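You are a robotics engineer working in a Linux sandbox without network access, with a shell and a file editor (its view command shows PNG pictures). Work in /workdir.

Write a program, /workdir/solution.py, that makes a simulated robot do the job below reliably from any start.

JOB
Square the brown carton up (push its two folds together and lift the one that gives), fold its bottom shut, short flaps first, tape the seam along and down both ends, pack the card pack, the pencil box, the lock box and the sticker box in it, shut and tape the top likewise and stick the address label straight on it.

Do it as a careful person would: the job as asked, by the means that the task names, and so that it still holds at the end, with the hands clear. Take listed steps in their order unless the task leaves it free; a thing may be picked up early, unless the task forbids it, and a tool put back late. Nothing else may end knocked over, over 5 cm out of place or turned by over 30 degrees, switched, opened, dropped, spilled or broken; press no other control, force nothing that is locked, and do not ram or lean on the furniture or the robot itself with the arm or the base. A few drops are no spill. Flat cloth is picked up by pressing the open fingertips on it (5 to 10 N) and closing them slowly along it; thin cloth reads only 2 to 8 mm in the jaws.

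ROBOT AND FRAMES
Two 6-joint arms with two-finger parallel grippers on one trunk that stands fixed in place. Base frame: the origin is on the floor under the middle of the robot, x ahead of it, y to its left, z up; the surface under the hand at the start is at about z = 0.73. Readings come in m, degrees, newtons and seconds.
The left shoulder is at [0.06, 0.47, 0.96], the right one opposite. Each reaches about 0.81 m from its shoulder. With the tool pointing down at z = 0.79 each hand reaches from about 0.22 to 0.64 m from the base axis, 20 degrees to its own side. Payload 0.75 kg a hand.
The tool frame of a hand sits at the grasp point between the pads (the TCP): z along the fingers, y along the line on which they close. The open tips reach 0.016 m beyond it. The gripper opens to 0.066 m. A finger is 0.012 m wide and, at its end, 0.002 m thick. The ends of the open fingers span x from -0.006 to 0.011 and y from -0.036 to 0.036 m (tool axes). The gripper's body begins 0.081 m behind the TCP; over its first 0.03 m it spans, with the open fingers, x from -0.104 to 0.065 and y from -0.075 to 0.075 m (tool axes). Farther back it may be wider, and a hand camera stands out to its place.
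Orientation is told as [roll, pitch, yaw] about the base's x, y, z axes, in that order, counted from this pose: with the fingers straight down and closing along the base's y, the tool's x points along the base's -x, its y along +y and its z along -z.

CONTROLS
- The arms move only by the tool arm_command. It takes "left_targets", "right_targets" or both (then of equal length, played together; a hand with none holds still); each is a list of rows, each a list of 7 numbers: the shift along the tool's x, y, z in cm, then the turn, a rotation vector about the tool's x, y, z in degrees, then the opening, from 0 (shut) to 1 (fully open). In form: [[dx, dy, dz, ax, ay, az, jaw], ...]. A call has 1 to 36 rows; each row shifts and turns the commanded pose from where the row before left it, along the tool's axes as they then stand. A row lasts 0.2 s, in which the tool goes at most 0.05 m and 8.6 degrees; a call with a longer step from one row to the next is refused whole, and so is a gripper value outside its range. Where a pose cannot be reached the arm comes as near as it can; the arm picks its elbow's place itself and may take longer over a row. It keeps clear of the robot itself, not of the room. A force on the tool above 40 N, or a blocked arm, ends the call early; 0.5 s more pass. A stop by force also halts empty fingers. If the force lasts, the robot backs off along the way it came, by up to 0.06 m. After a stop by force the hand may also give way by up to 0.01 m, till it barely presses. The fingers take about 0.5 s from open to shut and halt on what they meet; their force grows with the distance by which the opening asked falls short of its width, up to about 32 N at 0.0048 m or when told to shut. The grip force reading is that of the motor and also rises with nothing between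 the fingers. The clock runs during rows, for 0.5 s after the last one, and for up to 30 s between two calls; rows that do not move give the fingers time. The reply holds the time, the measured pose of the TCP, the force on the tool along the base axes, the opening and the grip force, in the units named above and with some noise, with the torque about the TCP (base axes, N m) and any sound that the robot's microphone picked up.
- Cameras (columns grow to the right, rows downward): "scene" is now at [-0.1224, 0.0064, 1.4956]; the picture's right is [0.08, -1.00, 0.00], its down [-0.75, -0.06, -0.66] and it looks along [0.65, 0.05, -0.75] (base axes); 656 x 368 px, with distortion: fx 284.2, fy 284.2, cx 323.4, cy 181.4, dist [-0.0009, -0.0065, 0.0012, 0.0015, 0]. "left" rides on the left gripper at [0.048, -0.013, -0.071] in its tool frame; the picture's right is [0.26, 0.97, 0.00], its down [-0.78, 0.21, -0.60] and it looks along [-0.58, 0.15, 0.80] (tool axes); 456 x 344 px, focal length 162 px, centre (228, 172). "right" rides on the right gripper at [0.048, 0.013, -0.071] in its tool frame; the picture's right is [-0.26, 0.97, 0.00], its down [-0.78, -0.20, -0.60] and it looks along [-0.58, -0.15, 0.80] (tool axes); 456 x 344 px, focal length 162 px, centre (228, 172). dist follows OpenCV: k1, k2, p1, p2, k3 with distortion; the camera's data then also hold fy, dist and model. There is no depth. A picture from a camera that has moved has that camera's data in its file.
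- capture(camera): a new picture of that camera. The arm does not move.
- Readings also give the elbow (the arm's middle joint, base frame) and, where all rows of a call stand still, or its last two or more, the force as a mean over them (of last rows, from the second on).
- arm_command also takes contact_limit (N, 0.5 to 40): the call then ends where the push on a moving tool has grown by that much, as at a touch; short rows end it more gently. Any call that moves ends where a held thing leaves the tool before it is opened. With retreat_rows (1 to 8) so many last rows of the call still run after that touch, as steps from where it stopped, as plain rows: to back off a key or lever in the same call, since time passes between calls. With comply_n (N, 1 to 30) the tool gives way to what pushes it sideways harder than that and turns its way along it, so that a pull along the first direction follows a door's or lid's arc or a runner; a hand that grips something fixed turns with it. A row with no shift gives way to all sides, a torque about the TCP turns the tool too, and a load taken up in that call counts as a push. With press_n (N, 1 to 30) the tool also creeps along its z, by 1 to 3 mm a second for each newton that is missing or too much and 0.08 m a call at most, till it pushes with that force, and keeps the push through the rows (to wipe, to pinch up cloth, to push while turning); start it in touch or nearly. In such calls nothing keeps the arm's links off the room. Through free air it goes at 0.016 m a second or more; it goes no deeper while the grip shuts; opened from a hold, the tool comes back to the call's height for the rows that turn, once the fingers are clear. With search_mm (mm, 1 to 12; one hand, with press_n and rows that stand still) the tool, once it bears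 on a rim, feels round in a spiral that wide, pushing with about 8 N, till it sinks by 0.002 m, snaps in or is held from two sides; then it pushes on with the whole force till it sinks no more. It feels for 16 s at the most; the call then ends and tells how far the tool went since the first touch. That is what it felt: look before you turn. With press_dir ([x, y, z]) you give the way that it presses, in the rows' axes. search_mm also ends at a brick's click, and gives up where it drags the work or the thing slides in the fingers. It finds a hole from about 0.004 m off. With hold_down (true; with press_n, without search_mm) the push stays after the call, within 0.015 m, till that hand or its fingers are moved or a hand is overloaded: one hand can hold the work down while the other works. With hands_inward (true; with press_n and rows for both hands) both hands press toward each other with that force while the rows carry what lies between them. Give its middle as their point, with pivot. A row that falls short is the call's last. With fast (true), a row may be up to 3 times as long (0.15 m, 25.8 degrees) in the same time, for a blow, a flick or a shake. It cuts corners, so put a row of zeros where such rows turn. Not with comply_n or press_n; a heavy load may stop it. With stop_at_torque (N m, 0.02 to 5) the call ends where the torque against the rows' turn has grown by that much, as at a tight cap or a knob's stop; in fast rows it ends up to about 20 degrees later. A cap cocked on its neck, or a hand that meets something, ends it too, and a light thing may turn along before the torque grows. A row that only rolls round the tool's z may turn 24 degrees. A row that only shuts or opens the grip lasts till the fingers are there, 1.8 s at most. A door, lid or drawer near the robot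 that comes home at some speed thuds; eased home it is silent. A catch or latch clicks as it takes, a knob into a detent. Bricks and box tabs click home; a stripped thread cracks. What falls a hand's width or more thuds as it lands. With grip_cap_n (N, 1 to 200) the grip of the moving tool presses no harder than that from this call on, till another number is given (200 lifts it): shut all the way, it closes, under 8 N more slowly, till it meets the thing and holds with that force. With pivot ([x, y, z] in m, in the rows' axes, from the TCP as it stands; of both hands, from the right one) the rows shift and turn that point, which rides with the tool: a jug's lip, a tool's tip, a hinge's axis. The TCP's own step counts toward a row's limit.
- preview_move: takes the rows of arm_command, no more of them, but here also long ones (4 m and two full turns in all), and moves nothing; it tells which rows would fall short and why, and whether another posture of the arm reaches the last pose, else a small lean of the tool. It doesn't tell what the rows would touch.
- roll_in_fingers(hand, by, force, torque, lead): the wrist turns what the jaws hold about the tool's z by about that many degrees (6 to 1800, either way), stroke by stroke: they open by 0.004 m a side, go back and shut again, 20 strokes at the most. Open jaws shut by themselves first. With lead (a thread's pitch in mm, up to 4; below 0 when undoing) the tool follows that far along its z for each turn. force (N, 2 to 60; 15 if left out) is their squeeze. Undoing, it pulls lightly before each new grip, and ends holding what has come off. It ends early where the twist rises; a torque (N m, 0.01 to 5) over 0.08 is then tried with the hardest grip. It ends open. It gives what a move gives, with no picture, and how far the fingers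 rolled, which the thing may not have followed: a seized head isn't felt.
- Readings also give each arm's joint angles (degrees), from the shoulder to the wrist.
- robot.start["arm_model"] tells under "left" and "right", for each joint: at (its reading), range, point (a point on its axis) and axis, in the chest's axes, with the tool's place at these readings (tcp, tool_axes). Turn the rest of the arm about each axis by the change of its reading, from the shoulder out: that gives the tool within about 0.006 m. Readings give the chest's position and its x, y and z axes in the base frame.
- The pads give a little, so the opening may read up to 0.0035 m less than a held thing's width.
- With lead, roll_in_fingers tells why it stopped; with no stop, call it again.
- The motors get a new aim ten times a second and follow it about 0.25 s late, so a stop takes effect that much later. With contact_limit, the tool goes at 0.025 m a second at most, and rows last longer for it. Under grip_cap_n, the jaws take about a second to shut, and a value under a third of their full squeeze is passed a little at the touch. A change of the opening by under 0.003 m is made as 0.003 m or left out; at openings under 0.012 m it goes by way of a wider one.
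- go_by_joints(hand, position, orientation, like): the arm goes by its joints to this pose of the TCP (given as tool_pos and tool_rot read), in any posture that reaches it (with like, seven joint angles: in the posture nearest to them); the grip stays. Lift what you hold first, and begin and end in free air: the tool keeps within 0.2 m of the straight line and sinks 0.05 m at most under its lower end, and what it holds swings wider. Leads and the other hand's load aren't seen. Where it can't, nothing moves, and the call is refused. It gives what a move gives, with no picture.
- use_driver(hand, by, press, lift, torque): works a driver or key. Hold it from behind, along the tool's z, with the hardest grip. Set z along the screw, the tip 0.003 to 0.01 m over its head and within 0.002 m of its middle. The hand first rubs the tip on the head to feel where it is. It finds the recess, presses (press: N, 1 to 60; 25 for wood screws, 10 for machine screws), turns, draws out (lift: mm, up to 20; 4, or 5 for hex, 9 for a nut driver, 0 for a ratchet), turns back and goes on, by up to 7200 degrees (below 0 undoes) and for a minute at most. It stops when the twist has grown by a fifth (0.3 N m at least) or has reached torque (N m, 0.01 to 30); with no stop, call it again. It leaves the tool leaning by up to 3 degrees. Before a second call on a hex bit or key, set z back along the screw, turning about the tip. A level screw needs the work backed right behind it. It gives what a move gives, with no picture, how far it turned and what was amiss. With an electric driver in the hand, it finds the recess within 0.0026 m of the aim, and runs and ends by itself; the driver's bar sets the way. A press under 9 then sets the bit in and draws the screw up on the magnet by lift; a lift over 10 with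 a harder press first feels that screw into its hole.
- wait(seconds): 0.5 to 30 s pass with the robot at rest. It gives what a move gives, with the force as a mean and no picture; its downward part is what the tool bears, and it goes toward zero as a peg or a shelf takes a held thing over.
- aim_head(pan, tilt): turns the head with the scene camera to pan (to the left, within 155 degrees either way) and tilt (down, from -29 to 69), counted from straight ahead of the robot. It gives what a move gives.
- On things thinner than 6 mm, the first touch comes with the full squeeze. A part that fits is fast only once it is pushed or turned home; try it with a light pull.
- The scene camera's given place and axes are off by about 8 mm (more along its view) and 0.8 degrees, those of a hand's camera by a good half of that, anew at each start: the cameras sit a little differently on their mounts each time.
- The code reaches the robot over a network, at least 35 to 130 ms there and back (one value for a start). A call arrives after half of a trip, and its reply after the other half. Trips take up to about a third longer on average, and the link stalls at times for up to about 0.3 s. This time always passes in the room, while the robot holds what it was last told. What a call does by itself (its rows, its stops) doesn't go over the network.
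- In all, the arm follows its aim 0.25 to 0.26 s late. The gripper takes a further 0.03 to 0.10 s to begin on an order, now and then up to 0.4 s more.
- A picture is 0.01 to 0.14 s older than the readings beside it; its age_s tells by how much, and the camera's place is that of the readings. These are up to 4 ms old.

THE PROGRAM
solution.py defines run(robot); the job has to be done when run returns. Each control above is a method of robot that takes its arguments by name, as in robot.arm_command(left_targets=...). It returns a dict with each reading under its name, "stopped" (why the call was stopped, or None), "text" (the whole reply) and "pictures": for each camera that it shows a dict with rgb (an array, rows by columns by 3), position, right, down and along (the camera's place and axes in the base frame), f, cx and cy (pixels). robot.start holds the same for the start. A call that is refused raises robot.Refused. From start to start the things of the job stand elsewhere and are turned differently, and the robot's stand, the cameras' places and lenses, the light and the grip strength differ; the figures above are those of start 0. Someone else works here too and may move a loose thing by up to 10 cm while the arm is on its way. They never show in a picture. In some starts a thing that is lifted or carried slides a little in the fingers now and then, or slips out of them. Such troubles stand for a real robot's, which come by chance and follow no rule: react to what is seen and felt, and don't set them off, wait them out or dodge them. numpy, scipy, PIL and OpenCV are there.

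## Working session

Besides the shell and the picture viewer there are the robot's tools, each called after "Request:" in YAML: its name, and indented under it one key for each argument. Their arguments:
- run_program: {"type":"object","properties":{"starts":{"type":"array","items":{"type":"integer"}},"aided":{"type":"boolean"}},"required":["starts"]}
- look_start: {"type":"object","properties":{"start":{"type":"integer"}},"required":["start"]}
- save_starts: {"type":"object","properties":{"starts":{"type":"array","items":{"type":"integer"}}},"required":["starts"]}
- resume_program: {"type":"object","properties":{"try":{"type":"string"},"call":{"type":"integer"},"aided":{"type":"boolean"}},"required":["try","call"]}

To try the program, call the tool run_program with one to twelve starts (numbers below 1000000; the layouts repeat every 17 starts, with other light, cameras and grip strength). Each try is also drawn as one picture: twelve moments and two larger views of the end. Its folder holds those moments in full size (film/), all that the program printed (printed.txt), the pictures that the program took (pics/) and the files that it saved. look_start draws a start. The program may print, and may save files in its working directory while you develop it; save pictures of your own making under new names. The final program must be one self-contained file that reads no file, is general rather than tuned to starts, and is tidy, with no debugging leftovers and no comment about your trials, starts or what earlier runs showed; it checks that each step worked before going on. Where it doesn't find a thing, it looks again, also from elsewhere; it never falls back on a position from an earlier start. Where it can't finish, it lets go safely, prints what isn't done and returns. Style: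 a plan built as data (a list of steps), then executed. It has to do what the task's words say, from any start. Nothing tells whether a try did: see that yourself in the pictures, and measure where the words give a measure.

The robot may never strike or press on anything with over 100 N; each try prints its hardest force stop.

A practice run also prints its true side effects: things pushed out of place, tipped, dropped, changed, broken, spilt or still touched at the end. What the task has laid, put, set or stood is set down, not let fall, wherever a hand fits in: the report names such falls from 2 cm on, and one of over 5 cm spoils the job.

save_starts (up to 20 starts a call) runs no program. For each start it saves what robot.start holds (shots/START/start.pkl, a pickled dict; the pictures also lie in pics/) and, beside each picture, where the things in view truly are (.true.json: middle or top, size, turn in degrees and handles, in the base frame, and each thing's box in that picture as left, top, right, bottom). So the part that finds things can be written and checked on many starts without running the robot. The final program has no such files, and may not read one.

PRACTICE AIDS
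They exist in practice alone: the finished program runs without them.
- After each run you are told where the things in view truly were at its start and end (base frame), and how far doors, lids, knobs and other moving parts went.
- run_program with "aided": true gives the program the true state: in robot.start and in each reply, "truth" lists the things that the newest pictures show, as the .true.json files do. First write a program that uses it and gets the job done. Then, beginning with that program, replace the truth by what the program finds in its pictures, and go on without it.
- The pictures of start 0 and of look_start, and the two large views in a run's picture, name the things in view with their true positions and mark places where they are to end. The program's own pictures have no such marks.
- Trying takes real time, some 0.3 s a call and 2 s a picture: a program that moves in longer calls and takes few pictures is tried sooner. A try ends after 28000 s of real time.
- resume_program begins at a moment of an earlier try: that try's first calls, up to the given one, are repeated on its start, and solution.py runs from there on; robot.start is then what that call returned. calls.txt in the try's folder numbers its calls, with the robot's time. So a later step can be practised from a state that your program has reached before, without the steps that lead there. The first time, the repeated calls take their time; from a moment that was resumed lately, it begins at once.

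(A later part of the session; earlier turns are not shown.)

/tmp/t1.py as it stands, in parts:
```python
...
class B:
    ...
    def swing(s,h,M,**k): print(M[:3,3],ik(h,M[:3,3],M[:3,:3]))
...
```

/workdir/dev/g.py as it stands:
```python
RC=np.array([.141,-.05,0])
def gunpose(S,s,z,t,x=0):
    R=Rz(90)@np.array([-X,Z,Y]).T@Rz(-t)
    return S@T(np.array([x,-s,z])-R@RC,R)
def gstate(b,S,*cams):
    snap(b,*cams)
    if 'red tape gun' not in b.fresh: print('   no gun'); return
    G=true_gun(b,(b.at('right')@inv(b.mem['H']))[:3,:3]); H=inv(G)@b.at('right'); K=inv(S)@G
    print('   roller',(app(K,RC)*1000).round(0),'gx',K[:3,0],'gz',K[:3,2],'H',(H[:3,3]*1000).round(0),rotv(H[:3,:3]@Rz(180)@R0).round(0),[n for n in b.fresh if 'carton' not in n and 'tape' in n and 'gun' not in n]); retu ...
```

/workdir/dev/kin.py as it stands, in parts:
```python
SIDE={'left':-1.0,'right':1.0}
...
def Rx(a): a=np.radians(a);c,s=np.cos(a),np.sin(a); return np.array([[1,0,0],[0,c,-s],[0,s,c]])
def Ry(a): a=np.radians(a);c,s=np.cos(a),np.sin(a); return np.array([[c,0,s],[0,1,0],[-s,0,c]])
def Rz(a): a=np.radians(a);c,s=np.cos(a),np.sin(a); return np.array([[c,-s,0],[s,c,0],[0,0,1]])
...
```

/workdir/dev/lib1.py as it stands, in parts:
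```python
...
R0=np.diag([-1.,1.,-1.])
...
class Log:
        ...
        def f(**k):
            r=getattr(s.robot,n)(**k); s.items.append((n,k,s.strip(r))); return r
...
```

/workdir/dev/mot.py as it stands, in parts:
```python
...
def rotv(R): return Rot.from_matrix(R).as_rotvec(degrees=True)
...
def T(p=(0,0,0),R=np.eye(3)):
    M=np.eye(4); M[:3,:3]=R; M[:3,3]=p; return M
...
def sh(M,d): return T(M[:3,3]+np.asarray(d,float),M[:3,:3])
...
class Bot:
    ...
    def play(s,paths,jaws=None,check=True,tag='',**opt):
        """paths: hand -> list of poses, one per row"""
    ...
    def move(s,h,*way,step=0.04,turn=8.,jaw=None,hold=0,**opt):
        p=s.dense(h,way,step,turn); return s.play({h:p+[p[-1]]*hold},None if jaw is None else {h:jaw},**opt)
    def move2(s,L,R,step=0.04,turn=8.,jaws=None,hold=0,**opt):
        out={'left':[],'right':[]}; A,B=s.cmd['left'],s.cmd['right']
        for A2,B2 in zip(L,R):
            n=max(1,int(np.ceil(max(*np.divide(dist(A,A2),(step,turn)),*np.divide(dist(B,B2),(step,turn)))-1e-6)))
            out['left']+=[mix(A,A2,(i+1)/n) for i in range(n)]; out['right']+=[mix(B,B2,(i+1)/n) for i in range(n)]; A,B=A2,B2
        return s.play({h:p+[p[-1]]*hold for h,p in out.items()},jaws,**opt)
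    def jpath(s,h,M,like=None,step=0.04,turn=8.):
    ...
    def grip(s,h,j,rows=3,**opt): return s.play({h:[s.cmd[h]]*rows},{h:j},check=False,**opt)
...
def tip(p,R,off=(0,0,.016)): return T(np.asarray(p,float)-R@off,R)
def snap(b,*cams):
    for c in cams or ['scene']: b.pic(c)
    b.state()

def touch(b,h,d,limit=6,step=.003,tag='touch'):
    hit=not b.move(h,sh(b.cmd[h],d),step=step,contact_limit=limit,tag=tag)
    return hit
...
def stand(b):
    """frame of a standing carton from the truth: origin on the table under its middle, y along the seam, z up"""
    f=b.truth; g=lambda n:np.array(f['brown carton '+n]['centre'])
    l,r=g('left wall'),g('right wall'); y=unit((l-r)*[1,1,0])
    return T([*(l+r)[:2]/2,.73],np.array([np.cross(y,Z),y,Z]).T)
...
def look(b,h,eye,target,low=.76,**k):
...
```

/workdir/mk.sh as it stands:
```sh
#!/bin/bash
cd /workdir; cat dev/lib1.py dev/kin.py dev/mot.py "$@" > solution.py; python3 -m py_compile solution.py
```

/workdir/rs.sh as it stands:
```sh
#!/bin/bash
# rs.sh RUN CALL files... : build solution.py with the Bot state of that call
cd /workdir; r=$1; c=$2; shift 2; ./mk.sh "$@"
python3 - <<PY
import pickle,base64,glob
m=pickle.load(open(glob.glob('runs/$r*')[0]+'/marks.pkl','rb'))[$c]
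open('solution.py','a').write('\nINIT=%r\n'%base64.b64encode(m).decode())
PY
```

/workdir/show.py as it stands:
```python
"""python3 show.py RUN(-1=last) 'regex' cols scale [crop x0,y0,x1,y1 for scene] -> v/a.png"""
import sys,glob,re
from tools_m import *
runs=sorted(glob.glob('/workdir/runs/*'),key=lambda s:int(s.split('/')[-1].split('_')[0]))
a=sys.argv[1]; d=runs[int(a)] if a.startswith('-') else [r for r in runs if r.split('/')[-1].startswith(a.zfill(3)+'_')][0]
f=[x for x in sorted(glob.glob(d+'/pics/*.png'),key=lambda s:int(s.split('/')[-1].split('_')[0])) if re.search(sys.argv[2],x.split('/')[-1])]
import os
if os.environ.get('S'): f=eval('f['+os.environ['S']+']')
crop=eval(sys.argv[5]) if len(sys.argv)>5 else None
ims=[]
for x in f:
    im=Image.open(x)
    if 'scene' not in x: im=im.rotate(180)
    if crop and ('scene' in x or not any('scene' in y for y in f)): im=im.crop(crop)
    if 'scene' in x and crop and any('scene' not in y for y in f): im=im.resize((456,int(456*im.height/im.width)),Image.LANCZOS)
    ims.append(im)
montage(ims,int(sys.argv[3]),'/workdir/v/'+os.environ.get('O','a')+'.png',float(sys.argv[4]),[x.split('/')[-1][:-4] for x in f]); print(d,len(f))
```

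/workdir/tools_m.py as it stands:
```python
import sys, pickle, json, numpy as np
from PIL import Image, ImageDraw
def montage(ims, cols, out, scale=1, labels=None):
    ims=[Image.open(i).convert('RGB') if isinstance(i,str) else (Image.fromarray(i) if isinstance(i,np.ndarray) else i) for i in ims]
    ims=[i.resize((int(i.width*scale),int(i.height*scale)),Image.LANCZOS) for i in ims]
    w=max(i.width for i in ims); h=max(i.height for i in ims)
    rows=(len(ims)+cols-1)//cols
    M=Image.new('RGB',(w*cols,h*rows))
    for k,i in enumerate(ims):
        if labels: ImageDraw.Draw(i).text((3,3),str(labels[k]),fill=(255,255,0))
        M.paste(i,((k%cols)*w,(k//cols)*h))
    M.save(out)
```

Request:
resume_program:
  try: "051_start12"
  call: 286
  aided: true

```text
start 12: the program ran to its end; ended at 430 s after 32 calls; force stops 0; side effects: parcel back bottom is still touched; parcel gun is still touched; picture: runs/054_start12/film.png
truly, at the start (base frame, m): card pack middle [0.282, 0.125, 0.742], turned -87.0 degrees; brown carton inside top [0.347, -0.075, 0.808], turned -90.0 degrees; pencil box middle [0.469, 0.301, 0.739], turned 163.0 degrees; lock box middle [0.365, 0.3, 0.746], turned 152.0 degrees; sticker box middle [0.468, 0.176, 0.744], turned 128.0 degrees; address label middle [0.53, 0.16, 0.806], turned -90.0 degrees; brown carton left bottom flap middle [0.307, -0.045, 0.738], turned to 0.0 degrees (shut 90.0, open 0.0); brown carton front bottom flap middle [0.303, -0.075, 0.732], turned to 0.0 degrees (shut 90.0, open 0.0); brown carton left wall middle [0.387, -0.045, 0.738], turned to 2.0 degrees (shut 90.0, open 0.0); brown carton back bottom flap middle [0.303, -0.225, 0.741], turned to 0.0 degrees (shut 90.0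, open 0.0); brown carton back wall middle [0.387, -0.225, 0.741], turned to 178.0 degrees (shut 90.0, open 0.0); brown carton left top flap middle [0.467, -0.045, 0.738], turned to 0.0 degrees (shut 90.0, open 0.0); brown carton front top flap middle [0.471, -0.075, 0.732], turned to 0.0 degrees (shut 90.0, open 0.0); label feeder middle [0.583, 0.16, 0.767], turned -90.0 degrees; brown carton back top flap middle [0.471, -0.225, 0.741], turned to 0.0 degrees (shut 90.0, open 0.0)
truly, at the end (base frame, m): brown carton middle [0.402, -0.134, 0.851], turned -19.0 degrees; card pack middle [0.281, 0.13, 0.742], turned -85.0 degrees; brown carton inside top [0.427, -0.062, 0.891], turned -19.0 degrees; pencil box middle [0.469, 0.301, 0.739], turned 163.0 degrees; lock box middle [0.365, 0.3, 0.746], turned 152.0 degrees; sticker box middle [0.471, 0.181, 0.744], turned 128.0 degrees; address label middle [0.53, 0.16, 0.806], turned -90.0 degrees; brown carton back bottom flap middle [0.44, -0.025, 0.897], turned to 90.3 degrees (shut 90.0, open 0.0); brown carton left bottom flap middle [0.362, -0.039, 0.893], turned to 90.0 degrees (shut 90.0, open 0.0); red tape gun middle [0.222, 0.018, 0.954], turned -25.0 degrees; brown carton back wall middle [0.452, 0.011, 0.851], turned to 89.9 degrees (shut 90.0, open 0.0); brown carton front bottom flap middle [0.415, -0.098, 0.897], turned to 89.9 degrees (shut 90.0, open 0.0); brown carton right bottom flap middle [0.492, -0.084, 0.893], turned to 90.0 degrees (shut 90.0, open 0.0); brown carton left wall middle [0.326, -0.026, 0.851], turned to 90.1 degrees (shut 90.0, open 0.0); brown carton right wall middle [0.528, -0.096, 0.851], turned to 90.1 degrees (shut 90.0, open 0.0); brown carton left top flap middle [0.326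, -0.026, 0.772], turned to -1.2 degrees (shut 90.0, open 0.0)
truly, parts that move: brown carton left bottom flap turns from 90 (shut) to 0 (open) degrees: 0 at the start, 0 to 90 on the way, 90 at the end; brown carton front bottom flap turns from 90 (shut) to 0 (open) degrees: 0 at the start, 0 to 90 on the way, 89.9 at the end; brown carton left wall turns from 90 (shut) to 0 (open) degrees: 2 at the start, 2 to 90.1 on the way, 90.1 at the end; brown carton back bottom flap turns from 90 (shut) to 0 (open) degrees: 0 at the start, 0 to 90.3 on the way, 90.3 at the end; brown carton back wall turns from 90 (shut) to 0 (open) degrees: 178 at the start, 89.9 to 178 on the way, 89.9 at the end; brown carton left top flap turns from 90 (shut) to 0 (open) degrees: 0 at the start, -1.2 to 0 on the way, -1.2 at the end; brown carton front top flap turns from 90 (shut) to 0 (open) degrees: 0 at the start, 0 to 0.7 on the way, 0.7 at the end; brown carton back top flap turns from 90 (shut) to 0 (open) degrees: 0 at the start, 0 to 0 on the way, 0 at the end
55 0.129
   TRUE  BBF=90 FBF=90 LBF=90 LW=90 RBF=90 carton[0.388, -0.128, 0.851] y-20.0 t90 gun[0.208, 0.023, 0.964] y-24.0 t96 inside[0.414, -0.056, 0.891] y-20.0 t
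   roller [ -5.  92. 122.] gx [-0.014 -0.872 -0.49 ] gz [-0.992  0.075 -0.104] H [-42. -26.   5.] [ -5. -33.  11.] []
#317 430s  r at 175,38,953 err -22,8,0 F -6,3,-1 gap 24.8 q 97,26,107,-100,63,60
   M 0.8734237443425221 -0.03162701574427712 0.121
   TRUE  BBF=90 FBF=90 LBF=90 LW=90 RBF=90 carton[0.402, -0.134, 0.851] y-19.0 t90 gun[0.222, 0.018, 0.954] y-25.0 t96 inside[0.427, -0.062, 0.891] y-19.0 t
   roller [ -6.  78. 111.] gx [-0.036 -0.867 -0.497] gz [-0.989  0.101 -0.106] H [-43. -26.   5.] [ -5. -33.  11.] []
real 47
```

```bash
cd /workdir && cat $(ls -d runs/* | tail -1)/printed.txt | sed 's/TRUE.*inside/inside/' | cut -c1-150
```

```text
#287 413s  r at 115,62,970 err -6,-0,-7 F -1,-2,-2 gap 21.8 q 104,30,96,-90,70,50
   M 0.7040895260455142 -0.115 0.14500000000000002
   inside[0.388, -0.04, 0.891] y-23.0 t
   roller [ -0. 121. 154.] gx [ 0.032 -0.943 -0.33 ] gz [-0.998 -0.016 -0.052] H [-48. -26.   1.] [ -3. -39.   0.] []
   ! heard: snap, rip
#289 414s  r at 114,62,967 err -13,2,-10 F -6,6,-4 gap 21.8 q 105,30,96,-91,69,51
   M 0.5713115352772798 -0.108 0.14500000000000002
   inside[0.388, -0.04, 0.891] y-23.0 t
   roller [  2. 121. 153.] gx [ 0.05  -0.946 -0.321] gz [-0.998 -0.035 -0.052] H [-48. -26.   2.] [ -3. -40.   0.] []
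   ! heard: rip
#291 415s  r at 114,61,963 err -20,4,-13 F -7,7,-5 gap 21.8 q 105,30,97,-91,69,51
   M 0.5911120583110675 -0.10099999999999999 0.14500000000000002
   inside[0.388, -0.04, 0.891] y-23.0 t
   roller [  3. 121. 150.] gx [ 0.054 -0.945 -0.322] gz [-0.998 -0.039 -0.052] H [-48. -26.   3.] [ -3. -39.   1.] []
#293 416s  r at 117,59,961 err -23,5,-16 F -8,8,-7 gap 22.2 q 104,30,98,-92,68,52
   M 0.6410446122685823 -0.09399999999999999 0.14500000000000002
   inside[0.389, -0.044, 0.891] y-22.0 t
   roller [ -2. 119. 143.] gx [ 0.033 -0.936 -0.352] gz [-0.999 -0.022 -0.035] H [-48. -27.   3.] [ -2. -38.   2.] []
#295 418s  r at 120,58,962 err -27,6,-15 F -8,9,-6 gap 22.2 q 104,29,99,-92,67,52
   M 0.7091232966858219 -0.08699999999999998 0.14500000000000002
   inside[0.389, -0.044, 0.891] y-22.0 t
   roller [ -0. 119. 143.] gx [ 0.044 -0.931 -0.361] gz [-0.998 -0.026 -0.053] H [-47. -27.   2.] [ -3. -38.   3.] []
#297 419s  r at 124,56,962 err -30,7,-14 F -9,9,-7 gap 22.6 q 103,29,101,-93,67,53
   M 0.8048171267066345 -0.07999999999999997 0.14500000000000002
   inside[0.39, -0.044, 0.892] y-22.0 t
   roller [  0. 119. 138.] gx [ 0.045 -0.919 -0.393] gz [-0.998 -0.027 -0.053] H [-45. -27.   3.] [ -2. -38.   5.] []
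#299 420s  r at 126,54,963 err -32,8,-14 F -10,10,-7 gap 22.9 q 103,28,101,-94,66,54
   M 0.7891878815670635 -0.07409634253413266 0.14500000000000002
   inside[0.39, -0.044, 0.892] y-22.0 t
   roller [ -1. 118. 136.] gx [ 0.041 -0.911 -0.411] gz [-0.998 -0.021 -0.054] H [-45. -27.   3.] [ -2. -37.   6.] []
#301 421s  r at 140,50,962 err -24,5,-15 F -6,8,-8 gap 23.7 q 101,28,102,-94,66,54
   M 0.568530683347802 -0.06788010016547394 0.14500000000000002
   inside[0.403, -0.051, 0.891] y-21.0 t
   roller [ -3. 104. 129.] gx [ 0.017 -0.898 -0.439] gz [-0.999  0.006 -0.052] H [-48. -28.   4.] [ -2. -37.   8.] []
#303 422s  r at 143,48,962 err -28,7,-15 F -9,9,-7 gap 23.7 q 101,27,103,-95,65,54
   M 0.7760755217476464 -0.06088010016547394 0.14500000000000002
   inside[0.403, -0.051, 0.891] y-21.0 t
   roller [ -3. 104. 130.] gx [ 0.016 -0.897 -0.442] gz [-0.999  0.008 -0.052] H [-44. -27.   4.] [ -2. -36.   8.] []
   ! heard: rip
#305 423s  r at 145,48,963 err -32,9,-13 F -9,9,-6 gap 23.7 q 101,27,104,-96,64,55
   M 0.8809744003029836 -0.054401610600426864 0.14500000000000002
   inside[0.403, -0.051, 0.891] y-21.0 t
   roller [ -3. 104. 129.] gx [ 0.013 -0.893 -0.45 ] gz [-0.997  0.021 -0.07 ] H [-44. -26.   3.] [ -3. -35.   9.] []
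#307 424s  r at 156,44,962 err -25,7,-15 F -7,10,-7 gap 24.1 q 99,26,105,-96,64,55
   M 0.8706428924130444 -0.050021098606486535 0.14500000000000002
   inside[0.414, -0.056, 0.891] y-20.0 t
   roller [ -5.  92. 128.] gx [-0.01  -0.893 -0.451] gz [-0.997  0.046 -0.069] H [-44. -26.   5.] [ -4. -35.   9.] []
#309 425s  r at 156,43,963 err -29,7,-14 F -8,9,-6 gap 24.1 q 99,26,105,-97,64,56
   M 0.8890529894820931 -0.04543395645474742 0.14500000000000002
   inside[0.414, -0.056, 0.891] y-20.0 t
   roller [ -5.  93. 127.] gx [-0.001 -0.888 -0.46 ] gz [-0.997  0.038 -0.07 ] H [-44. -26.   4.] [ -4. -35.   9.] []
#311 426s  r at 157,42,963 err -32,9,-13 F -9,10,-7 gap 24.1 q 99,26,106,-97,63,56
   M 0.9152777091209274 -0.04121501624438928 0.14500000000000002
   inside[0.414, -0.056, 0.891] y-20.0 t
   roller [ -6.  91. 128.] gx [-0.001 -0.888 -0.46 ] gz [-0.997  0.038 -0.07 ] H [-44. -27.   4.] [ -4. -35.   9.] []
#313 428s  r at 159,42,963 err -33,9,-6 F -9,6,-3 gap 24.4 q 99,26,106,-98,63,58
   M 0.9507074772942861 -0.03752057042680783 0.137
   inside[0.414, -0.056, 0.891] y-20.0 t
   roller [ -4.  93. 124.] gx [-0.001 -0.877 -0.48 ] gz [-0.995  0.049 -0.087] H [-43. -26.   5.] [ -4. -34.  10.] []
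#315 429s  r at 162,42,962 err -33,10,1 F -10,2,-0 gap 24.4 q 98,26,107,-99,63,59
   M 0.9546147885791788 -0.03453471997269355 0.129
   inside[0.414, -0.056, 0.891] y-20.0 t
   roller [ -5.  92. 122.] gx [-0.014 -0.872 -0.49 ] gz [-0.992  0.075 -0.104] H [-42. -26.   5.] [ -5. -33.  11.] []
#317 430s  r at 175,38,953 err -22,8,0 F -6,3,-1 gap 24.8 q 97,26,107,-100,63,60
   M 0.8734237443425221 -0.03162701574427712 0.121
   inside[0.427, -0.062, 0.891] y-19.0 t
   roller [ -6.  78. 111.] gx [-0.036 -0.867 -0.497] gz [-0.989  0.101 -0.106] H [-43. -26.   5.] [ -5. -33.  11.] []
real 47                                                                                                                                               
```

```bash
cd /workdir
cat > dev/e34.py <<'E'
def body(b):
    b.grip('right',.6); b.move('right',sh(b.cmd['right'],[0,-.03,.065]),sh(b.cmd['right'],[-.06,-.15,.09]),step=.02,tag='off'); snap(b)
    S=stand(b); print('S',S[:3,3],rotv(S[:3,:3])); hz=.168
    def P(be,back=0):
        return S@T([-.075,0,hz],Ry(be))@T([-.002,.093+back,.05],Rz(-90)@Ry(-72)@R0@Rz(180))
    b.swing('left',sh(P(0,.07),[0,.03,.06]),jaw=.7); b.move('left',P(0,.07),step=.02); b.move('left',P(0),step=.012,tag='in'); snap(b,'left','scene')
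    at=0
    for to,rest in((60,30),(105,55),(-5,30),(-50,-15),(-90,-35),(0,-15),(60,25)):
        b.grip('left',0)
        b.move('left',*[P(x) for x in np.linspace(at,to,12)[1:]],tag=f'roll{to}'); snap(b); print('   M',b.r['left_moment'])
        b.move('left',*[P(x) for x in np.linspace(to,rest,6)[1:]],jaw=.9,tag=f'free'); snap(b); at=rest
        n=[k for k in b.fresh if 'front bottom' in k]
        if n: at=b.fresh[n[0]]['now']; b.move('left',P(at))
E
./rs.sh 035 88 dev/e34.py
```

```text
(no output)
```

Request:
resume_program:
  try: "035_start12"
  call: 88
  aided: true

```text
start 12: the program ran to its end; ended at 226 s after 50 calls; force stops 0; side effects: none; picture: runs/055_start12/film.png
truly, at the start (base frame, m): card pack middle [0.282, 0.125, 0.742], turned -87.0 degrees; brown carton inside top [0.347, -0.075, 0.808], turned -90.0 degrees; pencil box middle [0.469, 0.301, 0.739], turned 163.0 degrees; lock box middle [0.365, 0.3, 0.746], turned 152.0 degrees; sticker box middle [0.468, 0.176, 0.744], turned 128.0 degrees; address label middle [0.53, 0.16, 0.806], turned -90.0 degrees; brown carton left bottom flap middle [0.307, -0.045, 0.738], turned to 0.0 degrees (shut 90.0, open 0.0); brown carton front bottom flap middle [0.303, -0.075, 0.732], turned to 0.0 degrees (shut 90.0, open 0.0); brown carton left wall middle [0.387, -0.045, 0.738], turned to 2.0 degrees (shut 90.0, open 0.0); brown carton back bottom flap middle [0.303, -0.225, 0.741], turned to 0.0 degrees (shut 90.0, open 0.0); brown carton back wall middle [0.387, -0.225, 0.741], turned to 178.0 degrees (shut 90.0, open 0.0); brown carton left top flap middle [0.467, -0.045, 0.738], turned to 0.0 degrees (shut 90.0, open 0.0); brown carton front top flap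 middle [0.471, -0.075, 0.732], turned to 0.0 degrees (shut 90.0, open 0.0); label feeder middle [0.583, 0.16, 0.767], turned -90.0 degrees; brown carton back top flap middle [0.471, -0.225, 0.741], turned to 0.0 degrees (shut 90.0, open 0.0)
truly, at the end (base frame, m): brown carton middle [0.383, -0.11, 0.851], turned -109.0 degrees; card pack middle [0.281, 0.13, 0.742], turned -85.0 degrees; brown carton inside top [0.455, -0.134, 0.891], turned -109.0 degrees; pencil box middle [0.469, 0.301, 0.739], turned 163.0 degrees; lock box middle [0.365, 0.3, 0.746], turned 152.0 degrees; sticker box middle [0.471, 0.181, 0.744], turned 128.0 degrees; address label middle [0.53, 0.16, 0.806], turned -90.0 degrees; brown carton right bottom flap middle [0.421, -0.236, 0.931], turned to -0.0 degrees (shut 90.0, open 0.0); brown carton front bottom flap middle [0.383, -0.11, 0.935], turned to 1.0 degrees (shut 90.0, open 0.0); brown carton left bottom flap middle [0.49, -0.034, 0.931], turned to 0.6 degrees (shut 90.0, open 0.0); brown carton back bottom flap middle [0.528, -0.16, 0.935], turned to -0.8 degrees (shut 90.0, open 0.0); brown carton left wall middle [0.49, -0.034, 0.851], turned to 89.6 degrees (shut 90.0, open 0.0); brown carton right wall middle [0.421, -0.236, 0.851], turned to 89.6 degrees (shut 90.0, open 0.0); brown carton front top flap middle [0.383, -0.11, 0.768], turned to 0.7 degrees (shut 90.0, open 0.0); brown carton back wall middle [0.528, -0.16, 0.851], turned to 90.4 degrees (shut 90.0, open 0.0); brown carton left top flap middle [0.49, -0.033, 0.772], turned to -1.4 degrees (shut 90.0, open 0.0)
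truly, parts that move: brown carton left bottom flap turns from 90 (shut) to 0 (open) degrees: 0 at the start, -0.1 to 4.8 on the way, 0.6 at the end; brown carton front bottom flap turns from 90 (shut) to 0 (open) degrees: 0 at the start, 0 to 1.1 on the way, 1 at the end; brown carton left wall turns from 90 (shut) to 0 (open) degrees: 2 at the start, 2 to 135 on the way, 89.6 at the end; brown carton back bottom flap turns from 90 (shut) to 0 (open) degrees: 0 at the start, -12.5 to 2.6 on the way, -0.8 at the end; brown carton back wall turns from 90 (shut) to 0 (open) degrees: 178 at the start, 45 to 178 on the way, 90.4 at the end; brown carton left top flap turns from 90 (shut) to 0 (open) degrees: 0 at the start, -1.5 to 0 on the way, -1.4 at the end; brown carton front top flap turns from 90 (shut) to 0 (open) degrees: 0 at the start, 0 to 3.8 on the way, 0.7 at the end; brown carton back top flap turns from 90 (shut) to 0 (open) degrees: 0 at the start, 0 to 5.6 on the way, 1.3 at the end
 LW=90 carton[0.383, -0.11, 0.851] y-109.0 t90 inside[0.455, -0.134, 0.891] y-109.0 t
#132 219s  l at 333,5,948 err -1,3,0 F -5,3,0 gap 58.8 q 44,23,109,105,47,49
#133 220s  l at 332,4,949 err -2,2,1 F -5,4,1 gap 0.0 q 44,23,109,104,47,51
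#134 223s roll60 l at 376,2,925 err -2,2,0 F -6,3,2 gap 0.0 q 37,40,89,94,70,112
   TRUE  LW=90 carton[0.383, -0.11, 0.851] y-109.0 t90 inside[0.455, -0.134, 0.891] y-109.0 t
   M [0.06, -0.17, 0.04]
#136 225s free l at 358,4,938 err 4,2,-6 F 5,-5,-3 gap 59.6 q 40,30,99,95,57,80
   TRUE  LW=90 carton[0.383, -0.11, 0.851] y-109.0 t90 inside[0.455, -0.134, 0.891] y-109.0 t
#138 226s  l at 339,4,943 err 4,2,-5 F 4,-4,-2 gap 59.6 q 44,24,108,104,48,51
real 82
```

```bash
cd /workdir && cat $(ls -d runs/* | tail -1)/printed.txt | cut -c1-190
```

```text
#89 153s  r at 490,-72,967 err 5,-2,5 F -0,1,3 gap 39.2 q 35,41,50,23,78,-56
#90 156s off r at 430,-220,1047 err 5,-0,-5 F 7,3,2 gap 39.2 q 23,12,81,25,82,-68
   TRUE  LW=87 carton[0.33, -0.086, 0.851] y-93.0 t90 inside[0.406, -0.09, 0.891] y-93.0 t
S [ 0.406 -0.094  0.73 ] [ 0.     0.    -2.675]
#92 161s  l at 338,100,1004 err 1,-2,-4 F 4,-2,-2 gap 46.2 q 32,8,119,92,56,57
#93 162s  l at 337,76,950 err 1,3,2 F -3,2,1 gap 46.2 q 36,17,119,101,54,46
#94 164s in l at 335,6,947 err 2,4,-1 F -2,4,1 gap 46.2 q 44,23,109,105,47,48
   TRUE  LW=87 carton[0.323, -0.113, 0.851] y-88.0 t90 inside[0.4, -0.11, 0.891] y-88.0 t
#97 166s  l at 336,6,948 err 2,3,-0 F -2,3,2 gap 0.0 q 44,23,109,105,47,49
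#98 169s roll60 l at 375,-0,925 err -2,-1,-0 F -5,4,2 gap 0.0 q 37,41,89,94,70,112
   TRUE  LW=89 carton[0.365, -0.116, 0.851] y-102.0 t90 inside[0.44, -0.133, 0.891] y-102.0 t
   M [0.06, -0.15, -0.03]
#100 171s free l at 364,3,935 err 5,2,-8 F 5,-4,-3 gap 59.6 q 39,32,97,94,59,86
   TRUE  LW=90 carton[0.377, -0.112, 0.851] y-107.0 t90 inside[0.451, -0.135, 0.891] y-107.0 t
#102 173s  l at 340,3,941 err 6,1,-7 F 6,-4,-2 gap 59.6 q 44,25,108,104,47,51
#103 175s  l at 339,3,941 err 5,0,-7 F 3,-2,-2 gap 0.0 q 44,25,108,104,47,50
#104 180s roll105 l at 385,-0,886 err 0,-0,-0 F -4,3,4 gap 0.0 q 36,54,83,104,82,146
   TRUE  LW=90 carton[0.377, -0.112, 0.851] y-107.0 t90 inside[0.451, -0.135, 0.891] y-107.0 t
   M [0.08, -0.12, 0.01]
#106 183s free l at 381,2,921 err 6,2,-8 F 6,-5,-4 gap 59.6 q 36,40,89,94,68,109
   TRUE  LW=90 carton[0.383, -0.11, 0.851] y-109.0 t90 inside[0.455, -0.134, 0.891] y-109.0 t
#108 185s  l at 338,4,942 err 4,1,-6 F 4,-4,-2 gap 59.6 q 44,24,108,104,48,51
#109 186s  l at 338,5,941 err 3,2,-7 F 2,-3,-5 gap 0.0 q 44,24,108,104,47,50
#110 189s roll-5 l at 334,4,942 err 4,1,-6 F 4,-3,-4 gap 0.0 q 45,23,110,108,45,42
   TRUE  LW=90 carton[0.383, -0.11, 0.851] y-109.0 t90 inside[0.455, -0.134, 0.891] y-109.0 t
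   M [-0.04, 0.01, -0.02]
#112 191s free l at 357,2,943 err -2,1,1 F -6,4,1 gap 59.6 q 40,31,98,95,58,84
   TRUE  LW=90 carton[0.383, -0.11, 0.851] y-109.0 t90 inside[0.455, -0.134, 0.891] y-109.0 t
#114 193s  l at 338,4,943 err 4,2,-5 F 5,-4,-2 gap 59.6 q 44,24,108,104,47,51
#115 194s  l at 337,4,944 err 3,2,-5 F 1,-2,-3 gap 0.0 q 44,24,108,104,47,50
#116 197s roll-50 l at 299,5,935 err 4,0,7 F 2,-1,3 gap 0.0 q 54,21,123,146,47,-33
   TRUE  LW=90 carton[0.383, -0.11, 0.851] y-109.0 t90 inside[0.455, -0.134, 0.891] y-109.0 t
   M [0.13, 0.07, -0.01]
#118 199s free l at 317,5,942 err -3,2,-3 F -3,2,-0 gap 59.9 q 48,21,115,116,43,26
   TRUE  LW=90 carton[0.383, -0.11, 0.851] y-109.0 t90 inside[0.455, -0.134, 0.891] y-109.0 t
#120 200s  l at 332,5,949 err -2,2,1 F -4,4,0 gap 59.9 q 44,23,109,105,47,50
#121 202s  l at 332,4,949 err -2,2,1 F -3,2,1 gap 0.0 q 44,23,109,104,47,50
#122 207s roll-90 l at 288,7,900 err 3,2,4 F -1,2,3 gap 0.0 q 57,33,126,161,69,-83
   TRUE  LW=90 carton[0.383, -0.11, 0.851] y-109.0 t90 inside[0.455, -0.134, 0.891] y-109.0 t
   M [0.05, 0.12, 0.06]
#124 210s free l at 303,7,928 err -2,3,-10 F -1,1,-4 gap 59.9 q 52,21,121,134,43,-9
   TRUE  LW=90 carton[0.383, -0.11, 0.851] y-109.0 t90 inside[0.455, -0.134, 0.891] y-109.0 t
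#126 211s  l at 332,5,948 err -2,2,0 F -4,3,0 gap 59.9 q 44,23,109,105,47,50
#127 213s  l at 332,5,948 err -2,2,0 F -3,3,1 gap 0.0 q 44,23,109,104,47,50
#128 216s roll0 l at 333,4,948 err -0,2,0 F 1,0,-0 gap 0.0 q 44,23,109,105,47,49
   TRUE  LW=90 carton[0.383, -0.11, 0.851] y-109.0 t90 inside[0.455, -0.134, 0.891] y-109.0 t
   M [-0.07, 0.06, -0.07]
#130 218s free l at 325,6,942 err 4,3,-4 F 5,-3,-3 gap 58.8 q 47,22,114,116,43,26
   TRUE  LW=90 carton[0.383, -0.11, 0.851] y-109.0 t90 inside[0.455, -0.134, 0.891] y-109.0 t
#132 219s  l at 333,5,948 err -1,3,0 F -5,3,0 gap 58.8 q 44,23,109,105,47,49
#133 220s  l at 332,4,949 err -2,2,1 F -5,4,1 gap 0.0 q 44,23,109,104,47,51
#134 223s roll60 l at 376,2,925 err -2,2,0 F -6,3,2 gap 0.0 q 37,40,89,94,70,112
   TRUE  LW=90 carton[0.383, -0.11, 0.851] y-109.0 t90 inside[0.455, -0.134, 0.891] y-109.0 t
   M [0.06, -0.17, 0.04]
#136 225s free l at 358,4,938 err 4,2,-6 F 5,-5,-3 gap 59.6 q 40,30,99,95,57,80
   TRUE  LW=90 carton[0.383, -0.11, 0.851] y-109.0 t90 inside[0.455, -0.134, 0.891] y-109.0 t
#138 226s  l at 339,4,943 err 4,2,-5 F 4,-4,-2 gap 59.6 q 44,24,108,104,48,51
real 82                                                                                                                                                                                       
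```

```bash
cd /workdir
cat > dev/e34.py <<'E'
def body(b):
    snap(b); S=stand(b); print('S',S[:3,3],rotv(S[:3,:3]))
    def F(h,al,tau,r=.06,off=0):
        s=-SIDE[h]; return S@tip(np.array([0,s*.105,.164])+Rx(s*al)@[0,s*off,r],Rx(-s*tau)@R0)
    both=lambda f,**k:b.move2(f('left'),f('right'),**k)
    # straddle each flap's free edge with half-open jaws, then swing it
    b.play({h:b.jpath(h,sh(F(h,45,35,.1),[0,0,.03])) for h in SIDE},{h:0 for h in SIDE},grip_cap_n=200)
    both(lambda h:[F(h,80,35,.085),F(h,82,30,.068)],step=.008,tag='under'); snap(b)
    tau=lambda a:np.interp(a,[-90,0,80],[20,20,30])
    for to in(0,-30,-60,-85):
        both(lambda h:[F(h,x,tau(x),.064) for x in np.arange(70 if to==0 else to+50,to-1,-5)],step=.008,tag=f'to{to}'); snap(b); print(b.r['left_moment'],b.r['right_moment'])
        both(lambda h:[F(h,x,tau(x),.064) for x in np.arange(to,75,10)],step=.012,tag=f'back'); snap(b)
E
./rs.sh 037 118 dev/e34.py
```

```text
(no output)
```

Request:
resume_program:
  try: "037_start12"
  call: 118
  aided: true

```text
start 12: the program ran to its end; ended at 245 s after 20 calls; force stops 0; side effects: none; picture: runs/056_start12/film.png
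truly, at the start (base frame, m): card pack middle [0.282, 0.125, 0.742], turned -87.0 degrees; brown carton inside top [0.347, -0.075, 0.808], turned -90.0 degrees; pencil box middle [0.469, 0.301, 0.739], turned 163.0 degrees; lock box middle [0.365, 0.3, 0.746], turned 152.0 degrees; sticker box middle [0.468, 0.176, 0.744], turned 128.0 degrees; address label middle [0.53, 0.16, 0.806], turned -90.0 degrees; brown carton left bottom flap middle [0.307, -0.045, 0.738], turned to 0.0 degrees (shut 90.0, open 0.0); brown carton front bottom flap middle [0.303, -0.075, 0.732], turned to 0.0 degrees (shut 90.0, open 0.0); brown carton left wall middle [0.387, -0.045, 0.738], turned to 2.0 degrees (shut 90.0, open 0.0); brown carton back bottom flap middle [0.303, -0.225, 0.741], turned to 0.0 degrees (shut 90.0, open 0.0); brown carton back wall middle [0.387, -0.225, 0.741], turned to 178.0 degrees (shut 90.0, open 0.0); brown carton left top flap middle [0.467, -0.045, 0.738], turned to 0.0 degrees (shut 90.0, open 0.0); brown carton front top flap middle [0.471, -0.075, 0.732], turned to 0.0 degrees (shut 90.0, open 0.0); label feeder middle [0.583, 0.16, 0.767], turned -90.0 degrees; brown carton back top flap middle [0.471, -0.225, 0.741], turned to 0.0 degrees (shut 90.0, open 0.0)
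truly, at the end (base frame, m): brown carton middle [0.309, -0.032, 0.851], turned -84.0 degrees; card pack middle [0.281, 0.13, 0.742], turned -85.0 degrees; brown carton inside top [0.385, -0.025, 0.891], turned -84.0 degrees; pencil box middle [0.469, 0.301, 0.739], turned 163.0 degrees; lock box middle [0.365, 0.3, 0.746], turned 152.0 degrees; sticker box middle [0.471, 0.181, 0.744], turned 128.0 degrees; address label middle [0.53, 0.16, 0.806], turned -90.0 degrees; brown carton right bottom flap middle [0.397, -0.147, 0.929], turned to -20.5 degrees (shut 90.0, open 0.0); brown carton left bottom flap middle [0.375, 0.09, 0.93], turned to -16.8 degrees (shut 90.0, open 0.0); brown carton back bottom flap middle [0.463, -0.022, 0.935], turned to -1.4 degrees (shut 90.0, open 0.0); brown carton right wall middle [0.396, -0.134, 0.851], turned to 87.9 degrees (shut 90.0, open 0.0); brown carton front bottom flap middle [0.309, -0.032, 0.935], turned to -0.2 degrees (shut 90.0, open 0.0); brown carton left wall middle [0.376, 0.079, 0.851], turned to 87.9 degrees (shut 90.0, open 0.0); brown carton back wall middle [0.462, -0.022, 0.851], turned to 92.1 degrees (shut 90.0, open 0.0); brown carton right top flap middle [0.396, -0.134, 0.772], turned to 0.0 degrees (shut 90.0, open 0.0); brown carton left top flap middle [0.376, 0.08, 0.772], turned to -1.3 degrees (shut 90.0, open 0.0)
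truly, parts that move: brown carton left bottom flap turns from 90 (shut) to 0 (open) degrees: 0 at the start, -71.1 to 111 on the way, -16.8 at the end; brown carton front bottom flap turns from 90 (shut) to 0 (open) degrees: 0 at the start, -0.2 to 1.1 on the way, -0.2 at the end; brown carton left wall turns from 90 (shut) to 0 (open) degrees: 2 at the start, 2 to 135 on the way, 87.9 at the end; brown carton back bottom flap turns from 90 (shut) to 0 (open) degrees: 0 at the start, -12.5 to 2.6 on the way, -1.4 at the end; brown carton back wall turns from 90 (shut) to 0 (open) degrees: 178 at the start, 45 to 178 on the way, 92.1 at the end; brown carton left top flap turns from 90 (shut) to 0 (open) degrees: 0 at the start, -1.5 to 0 on the way, -1.3 at the end; brown carton front top flap turns from 90 (shut) to 0 (open) degrees: 0 at the start, -2.2 to 9.8 on the way, 1.2 at the end; brown carton back top flap turns from 90 (shut) to 0 (open) degrees: 0 at the start, -2 to 5.6 on the way, 0.7 at the end
26
   TRUE  LBF=-7 LW=88 RBF=-8 carton[0.307, -0.033, 0.851] y-86.0 t90 inside[0.384, -0.027, 0.891] y-86.0 t
#135 240s to-85 l at 380,144,925 err -2,-8,10 F -1,-3,5 gap 0.0 q 39,14,100,20,52,30
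#135 240s to-85 r at 395,-188,924 err -2,9,10 F 2,4,5 gap 0.0 q 32,13,102,22,55,18
   TRUE  LBF=-71 LW=88 RBF=-80 carton[0.31, -0.032, 0.851] y-85.0 t90 inside[0.386, -0.024, 0.891] y-85.0 t
[0.06, 0.07, -0.01] [0.04, 0.01, 0.0]
#137 244s back l at 391,31,943 err 4,-0,8 F 1,-1,2 gap 0.0 q 47,26,80,22,53,39
#137 244s back r at 397,-79,942 err 5,-2,7 F 0,1,4 gap 0.0 q 41,22,87,26,55,27
   TRUE  LBF=-17 LW=88 RBF=-20 carton[0.309, -0.032, 0.851] y-84.0 t90 inside[0.385, -0.025, 0.891] y-84.0 t
real 61
```

```bash
cd /workdir && cat $(ls -d runs/* | tail -1)/printed.txt | cut -c1-190; python3 show.py -1 'scene' 5 1.5 '[220,70,440,260]'
```

```text
   TRUE  LBF=57 LW=91 RBF=65 carton[0.312, -0.027, 0.851] y-88.0 t90 inside[0.389, -0.024, 0.891] y-88.0 t
S [ 0.39  -0.023  0.73 ] [0.    0.    2.408]
#120 210s  l at 384,23,1007 err -4,2,-1 F -6,5,-1 gap 0.0 q 46,21,78,27,56,38
#120 210s  r at 389,-70,1009 err -2,-3,1 F -5,-5,-2 gap 0.0 q 41,17,84,32,60,27
#121 213s under l at 380,7,928 err -8,-16,10 F 2,-8,4 gap 0.0 q 48,28,82,27,48,35
#121 213s under r at 383,-51,925 err -9,18,7 F 1,12,1 gap 0.0 q 44,24,89,32,49,23
   TRUE  BTF=-2 FTF=10 LBF=59 LW=91 RBF=76 carton[0.3, -0.028, 0.851] y-88.0 t90 inside[0.377, -0.025, 0.891] y-88.0 t
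#123 217s to0 l at 382,81,970 err -3,-6,-3 F 5,-7,1 gap 0.0 q 45,20,82,15,64,42
#123 217s to0 r at 391,-122,980 err -3,11,7 F 4,6,6 gap 0.0 q 40,16,87,19,65,30
   TRUE  BTF=4 LBF=-13 LW=89 RBF=7 carton[0.306, -0.032, 0.854] y-87.0 t90 inside[0.382, -0.029, 0.894] y-87.0 t
[-0.07, -0.02, 0.04] [0.05, 0.07, -0.03]
#125 219s back l at 386,22,947 err -1,-8,17 F 1,-4,7 gap 0.0 q 47,26,81,24,52,38
#125 219s back r at 391,-62,946 err -1,13,16 F 2,7,7 gap 0.0 q 43,22,88,29,52,26
   TRUE  BTF=2 FTF=4 LBF=41 LW=90 RBF=59 carton[0.308, -0.03, 0.851] y-88.0 t90 inside[0.384, -0.027, 0.891] y-88.0 t
#127 224s to-30 l at 381,114,962 err -3,-6,-3 F 5,-7,0 gap 0.0 q 42,16,89,16,62,38
#127 224s to-30 r at 396,-160,965 err 0,5,0 F 6,5,3 gap 0.0 q 35,14,93,19,64,26
   TRUE  BTF=2 LBF=-30 LW=89 RBF=-31 carton[0.306, -0.034, 0.851] y-86.0 t90 inside[0.382, -0.029, 0.891] y-86.0 t
[0.05, 0.09, 0.03] [-0.11, 0.02, -0.07]
#129 227s back l at 390,30,938 err 3,-0,9 F 0,-1,3 gap 0.0 q 47,26,81,23,52,38
#129 227s back r at 396,-76,936 err 4,-1,6 F 0,1,2 gap 0.0 q 41,22,88,28,53,26
   TRUE  LBF=-7 LW=89 RBF=-7 carton[0.306, -0.033, 0.851] y-87.0 t90 inside[0.382, -0.029, 0.891] y-87.0 t
#131 232s to-60 l at 381,136,943 err -2,-6,2 F 4,-6,2 gap 0.0 q 40,14,96,18,57,33
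#131 232s to-60 r at 395,-181,942 err -1,7,1 F 4,6,2 gap 0.0 q 33,13,99,21,60,21
   TRUE  LBF=-54 LW=88 RBF=-60 carton[0.307, -0.032, 0.851] y-86.0 t90 inside[0.384, -0.027, 0.891] y-86.0 t
[0.03, 0.06, 0.04] [-0.04, 0.06, -0.01]
#133 235s back l at 390,30,939 err 3,1,9 F 0,-1,2 gap 0.0 q 47,26,81,23,52,38
#133 235s back r at 395,-75,937 err 3,1,7 F 1,2,2 gap 0.0 q 42,22,88,28,53,26
   TRUE  LBF=-7 LW=88 RBF=-8 carton[0.307, -0.033, 0.851] y-86.0 t90 inside[0.384, -0.027, 0.891] y-86.0 t
#135 240s to-85 l at 380,144,925 err -2,-8,10 F -1,-3,5 gap 0.0 q 39,14,100,20,52,30
#135 240s to-85 r at 395,-188,924 err -2,9,10 F 2,4,5 gap 0.0 q 32,13,102,22,55,18
   TRUE  LBF=-71 LW=88 RBF=-80 carton[0.31, -0.032, 0.851] y-85.0 t90 inside[0.386, -0.024, 0.891] y-85.0 t
[0.06, 0.07, -0.01] [0.04, 0.01, 0.0]
#137 244s back l at 391,31,943 err 4,-0,8 F 1,-1,2 gap 0.0 q 47,26,80,22,53,39
#137 244s back r at 397,-79,942 err 5,-2,7 F 0,1,4 gap 0.0 q 41,22,87,26,55,27
   TRUE  LBF=-17 LW=88 RBF=-20 carton[0.309, -0.032, 0.851] y-84.0 t90 inside[0.385, -0.025, 0.891] y-84.0 t
real 61                                                                                                                                                                                       
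/workdir/runs/056_start12 10
```

View /workdir/v/a.png

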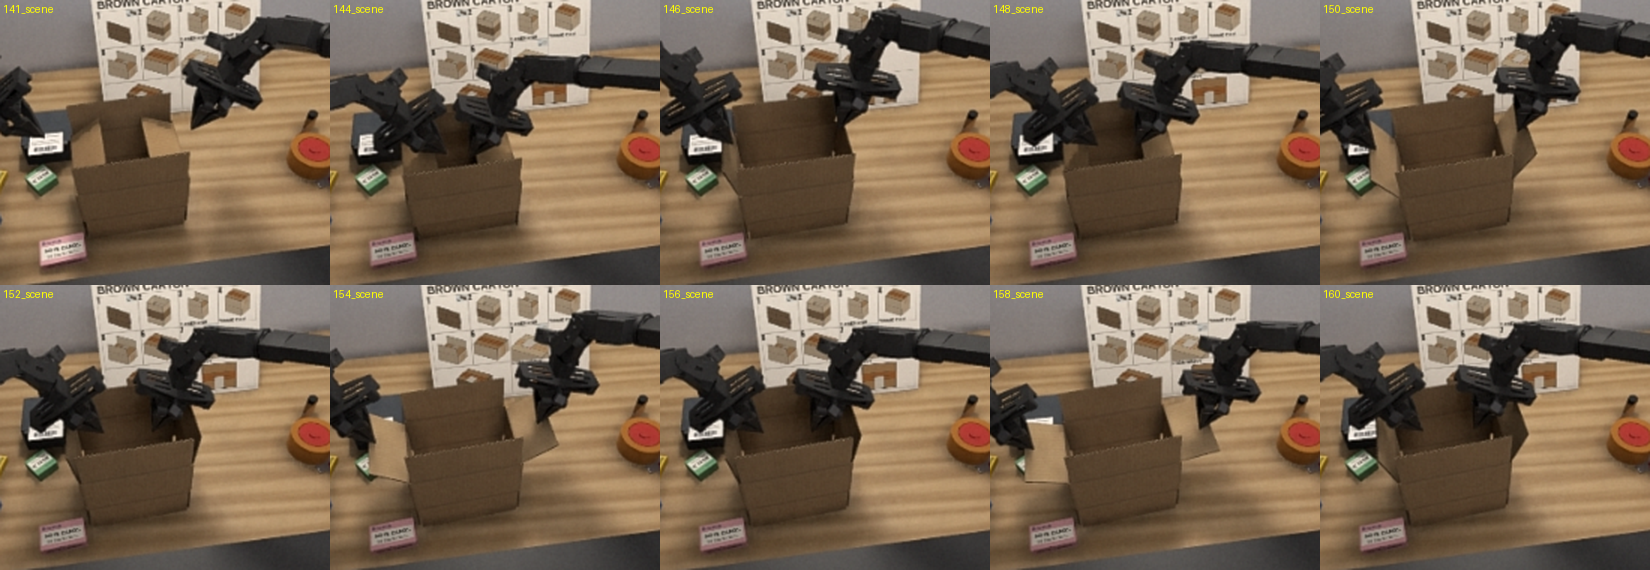

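```bash
cd /workdir
cat > dev/e35.py <<'E'
def body(b):
    S=T([.427,-.062,.73],Rz(71)); top=.170
    g=lambda s,z,t,x=0:gunpose(S,s,z,t,x)@b.mem['H']
    b.move('right',g(-.15,top-.03,25),g(-.16,top+.04,35),step=.012); gstate(b,S)
    b.move('left',sh(b.cmd['left'],[0,.01,.05]),sh(b.cmd['left'],[-.05,.2,.08]))
    b.move('right',g(-.05,top+.08,50),g(0,top+.08,60,-.05),g(.08,.26,70,-.18)); 
    G=T([.416,-.476,.759],Rz(10)); H=T([-.05,-.02,0],Ry(-36)@R0@Rz(180))
    b.swing('right',sh(G@H,[0,0,.12]));
    b.move('right',sh(G@H,[0,0,.02]),step=.012); touch(b,'right',[0,0,-.03],limit=6); b.grip('right',1)
    b.move('right',sh(b.cmd['right'],[0.02,0,.15])); snap(b)
    look(b,'left',[.42,.2,.88],[.53,.16,.8]); snap(b,'left')
    look(b,'left',[.48,.29,.84],[.53,.16,.8],low=.77); snap(b,'left')
    print(b.fresh.get('address label'),b.fresh.get('label feeder'))
E
./rs.sh 054 318 dev/g.py dev/e35.py
```

```text
(no output)
```

Request:
resume_program:
  try: "054_start12"
  call: 318
  aided: true

```text
start 12: the program ran to its end; ended at 461 s after 14 calls; force stops 0; side effects: parcel label feed is still touched; picture: runs/057_start12/film.png
truly, at the start (base frame, m): card pack middle [0.282, 0.125, 0.742], turned -87.0 degrees; brown carton inside top [0.347, -0.075, 0.808], turned -90.0 degrees; pencil box middle [0.469, 0.301, 0.739], turned 163.0 degrees; lock box middle [0.365, 0.3, 0.746], turned 152.0 degrees; sticker box middle [0.468, 0.176, 0.744], turned 128.0 degrees; address label middle [0.53, 0.16, 0.806], turned -90.0 degrees; brown carton left bottom flap middle [0.307, -0.045, 0.738], turned to 0.0 degrees (shut 90.0, open 0.0); brown carton front bottom flap middle [0.303, -0.075, 0.732], turned to 0.0 degrees (shut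 90.0, open 0.0); brown carton left wall middle [0.387, -0.045, 0.738], turned to 2.0 degrees (shut 90.0, open 0.0); brown carton back bottom flap middle [0.303, -0.225, 0.741], turned to 0.0 degrees (shut 90.0, open 0.0); brown carton back wall middle [0.387, -0.225, 0.741], turned to 178.0 degrees (shut 90.0, open 0.0); brown carton left top flap middle [0.467, -0.045, 0.738], turned to 0.0 degrees (shut 90.0, open 0.0); brown carton front top flap middle [0.471, -0.075, 0.732], turned to 0.0 degrees (shut 90.0, open 0.0); label feeder middle [0.583, 0.16, 0.767], turned -90.0 degrees; brown carton back top flap middle [0.471, -0.225, 0.741], turned to 0.0 degrees (shut 90.0, open 0.0)
truly, at the end (base frame, m): brown carton middle [0.402, -0.134, 0.851], turned -19.0 degrees; card pack middle [0.281, 0.13, 0.742], turned -85.0 degrees; brown carton inside top [0.427, -0.062, 0.891], turned -19.0 degrees; pencil box middle [0.469, 0.301, 0.739], turned 163.0 degrees; lock box middle [0.365, 0.3, 0.746], turned 152.0 degrees; sticker box middle [0.471, 0.181, 0.744], turned 128.0 degrees; address label middle [0.534, 0.164, 0.805], turned -93.0 degrees; label feeder middle [0.587, 0.162, 0.767], turned -93.0 degrees; red tape gun middle [0.422, -0.459, 0.759], turned 11.0 degrees; brown carton back wall middle [0.452, 0.011, 0.851], turned to 89.9 degrees (shut 90.0, open 0.0); brown carton back top flap middle [0.452, 0.011, 0.768], turned to 1.2 degrees (shut 90.0, open 0.0); brown carton back bottom flap middle [0.44, -0.025, 0.897], turned to 90.3 degrees (shut 90.0, open 0.0); brown carton left bottom flap middle [0.362, -0.039, 0.893], turned to 90.0 degrees (shut 90.0, open 0.0); brown carton left top flap middle [0.326, -0.026, 0.772], turned to -1.2 degrees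 (shut 90.0, open 0.0); brown carton left wall middle [0.326, -0.026, 0.851], turned to 90.1 degrees (shut 90.0, open 0.0); brown carton right top flap middle [0.528, -0.096, 0.772], turned to 0.0 degrees (shut 90.0, open 0.0)
truly, parts that move: brown carton left bottom flap turns from 90 (shut) to 0 (open) degrees: 0 at the start, 0 to 90 on the way, 90 at the end; brown carton front bottom flap turns from 90 (shut) to 0 (open) degrees: 0 at the start, 0 to 90 on the way, 89.9 at the end; brown carton left wall turns from 90 (shut) to 0 (open) degrees: 2 at the start, 2 to 90.1 on the way, 90.1 at the end; brown carton back bottom flap turns from 90 (shut) to 0 (open) degrees: 0 at the start, 0 to 90.3 on the way, 90.3 at the end; brown carton back wall turns from 90 (shut) to 0 (open) degrees: 178 at the start, 89.9 to 178 on the way, 89.9 at the end; brown carton left top flap turns from 90 (shut) to 0 (open) degrees: 0 at the start, -1.2 to 0 on the way, -1.2 at the end; brown carton front top flap turns from 90 (shut) to 0 (open) degrees: 0 at the start, 0 to 0.7 on the way, 0.7 at the end; brown carton back top flap turns from 90 (shut) to 0 (open) degrees: 0 at the start, 0 to 1.2 on the way, 1.2 at the end
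, -0.062, 0.891] y-19.0 t
#329 458s  l at 502,179,848 err 5,-3,2 F 0,-0,2 gap 65.9 q 32,26,106,24,12,1
   TRUE  BBF=90 FBF=90 LBF=90 LW=90 carton[0.402, -0.134, 0.851] y-19.0 t90 inside[0.427, -0.062, 0.891] y-19.0 t
#331 461s  l at 512,213,805 err -15,-7,-16 F -13,4,-1 gap 65.9 q 9,52,86,78,72,-64
   TRUE  BBF=90 LBF=90 LW=90 carton[0.402, -0.134, 0.851] y-19.0 t90 inside[0.427, -0.062, 0.891] y-19.0 t
{'name': 'address label', 'centre': [0.534, 0.164, 0.805], 'size': [0.076, 0.06, 0.0], 'yaw': -93.0, 'tilt': 0, 'foot_top_z': [0.805, 0.806]} {'name': 'label feeder', 'centre': [0.586, 0.162, 0.767], 'size': [0.12, 0.118, 0.075], 'yaw': -93.0, 'tilt': 0, 'foot_top_z': [0.73, 0.805]}
real 52
```

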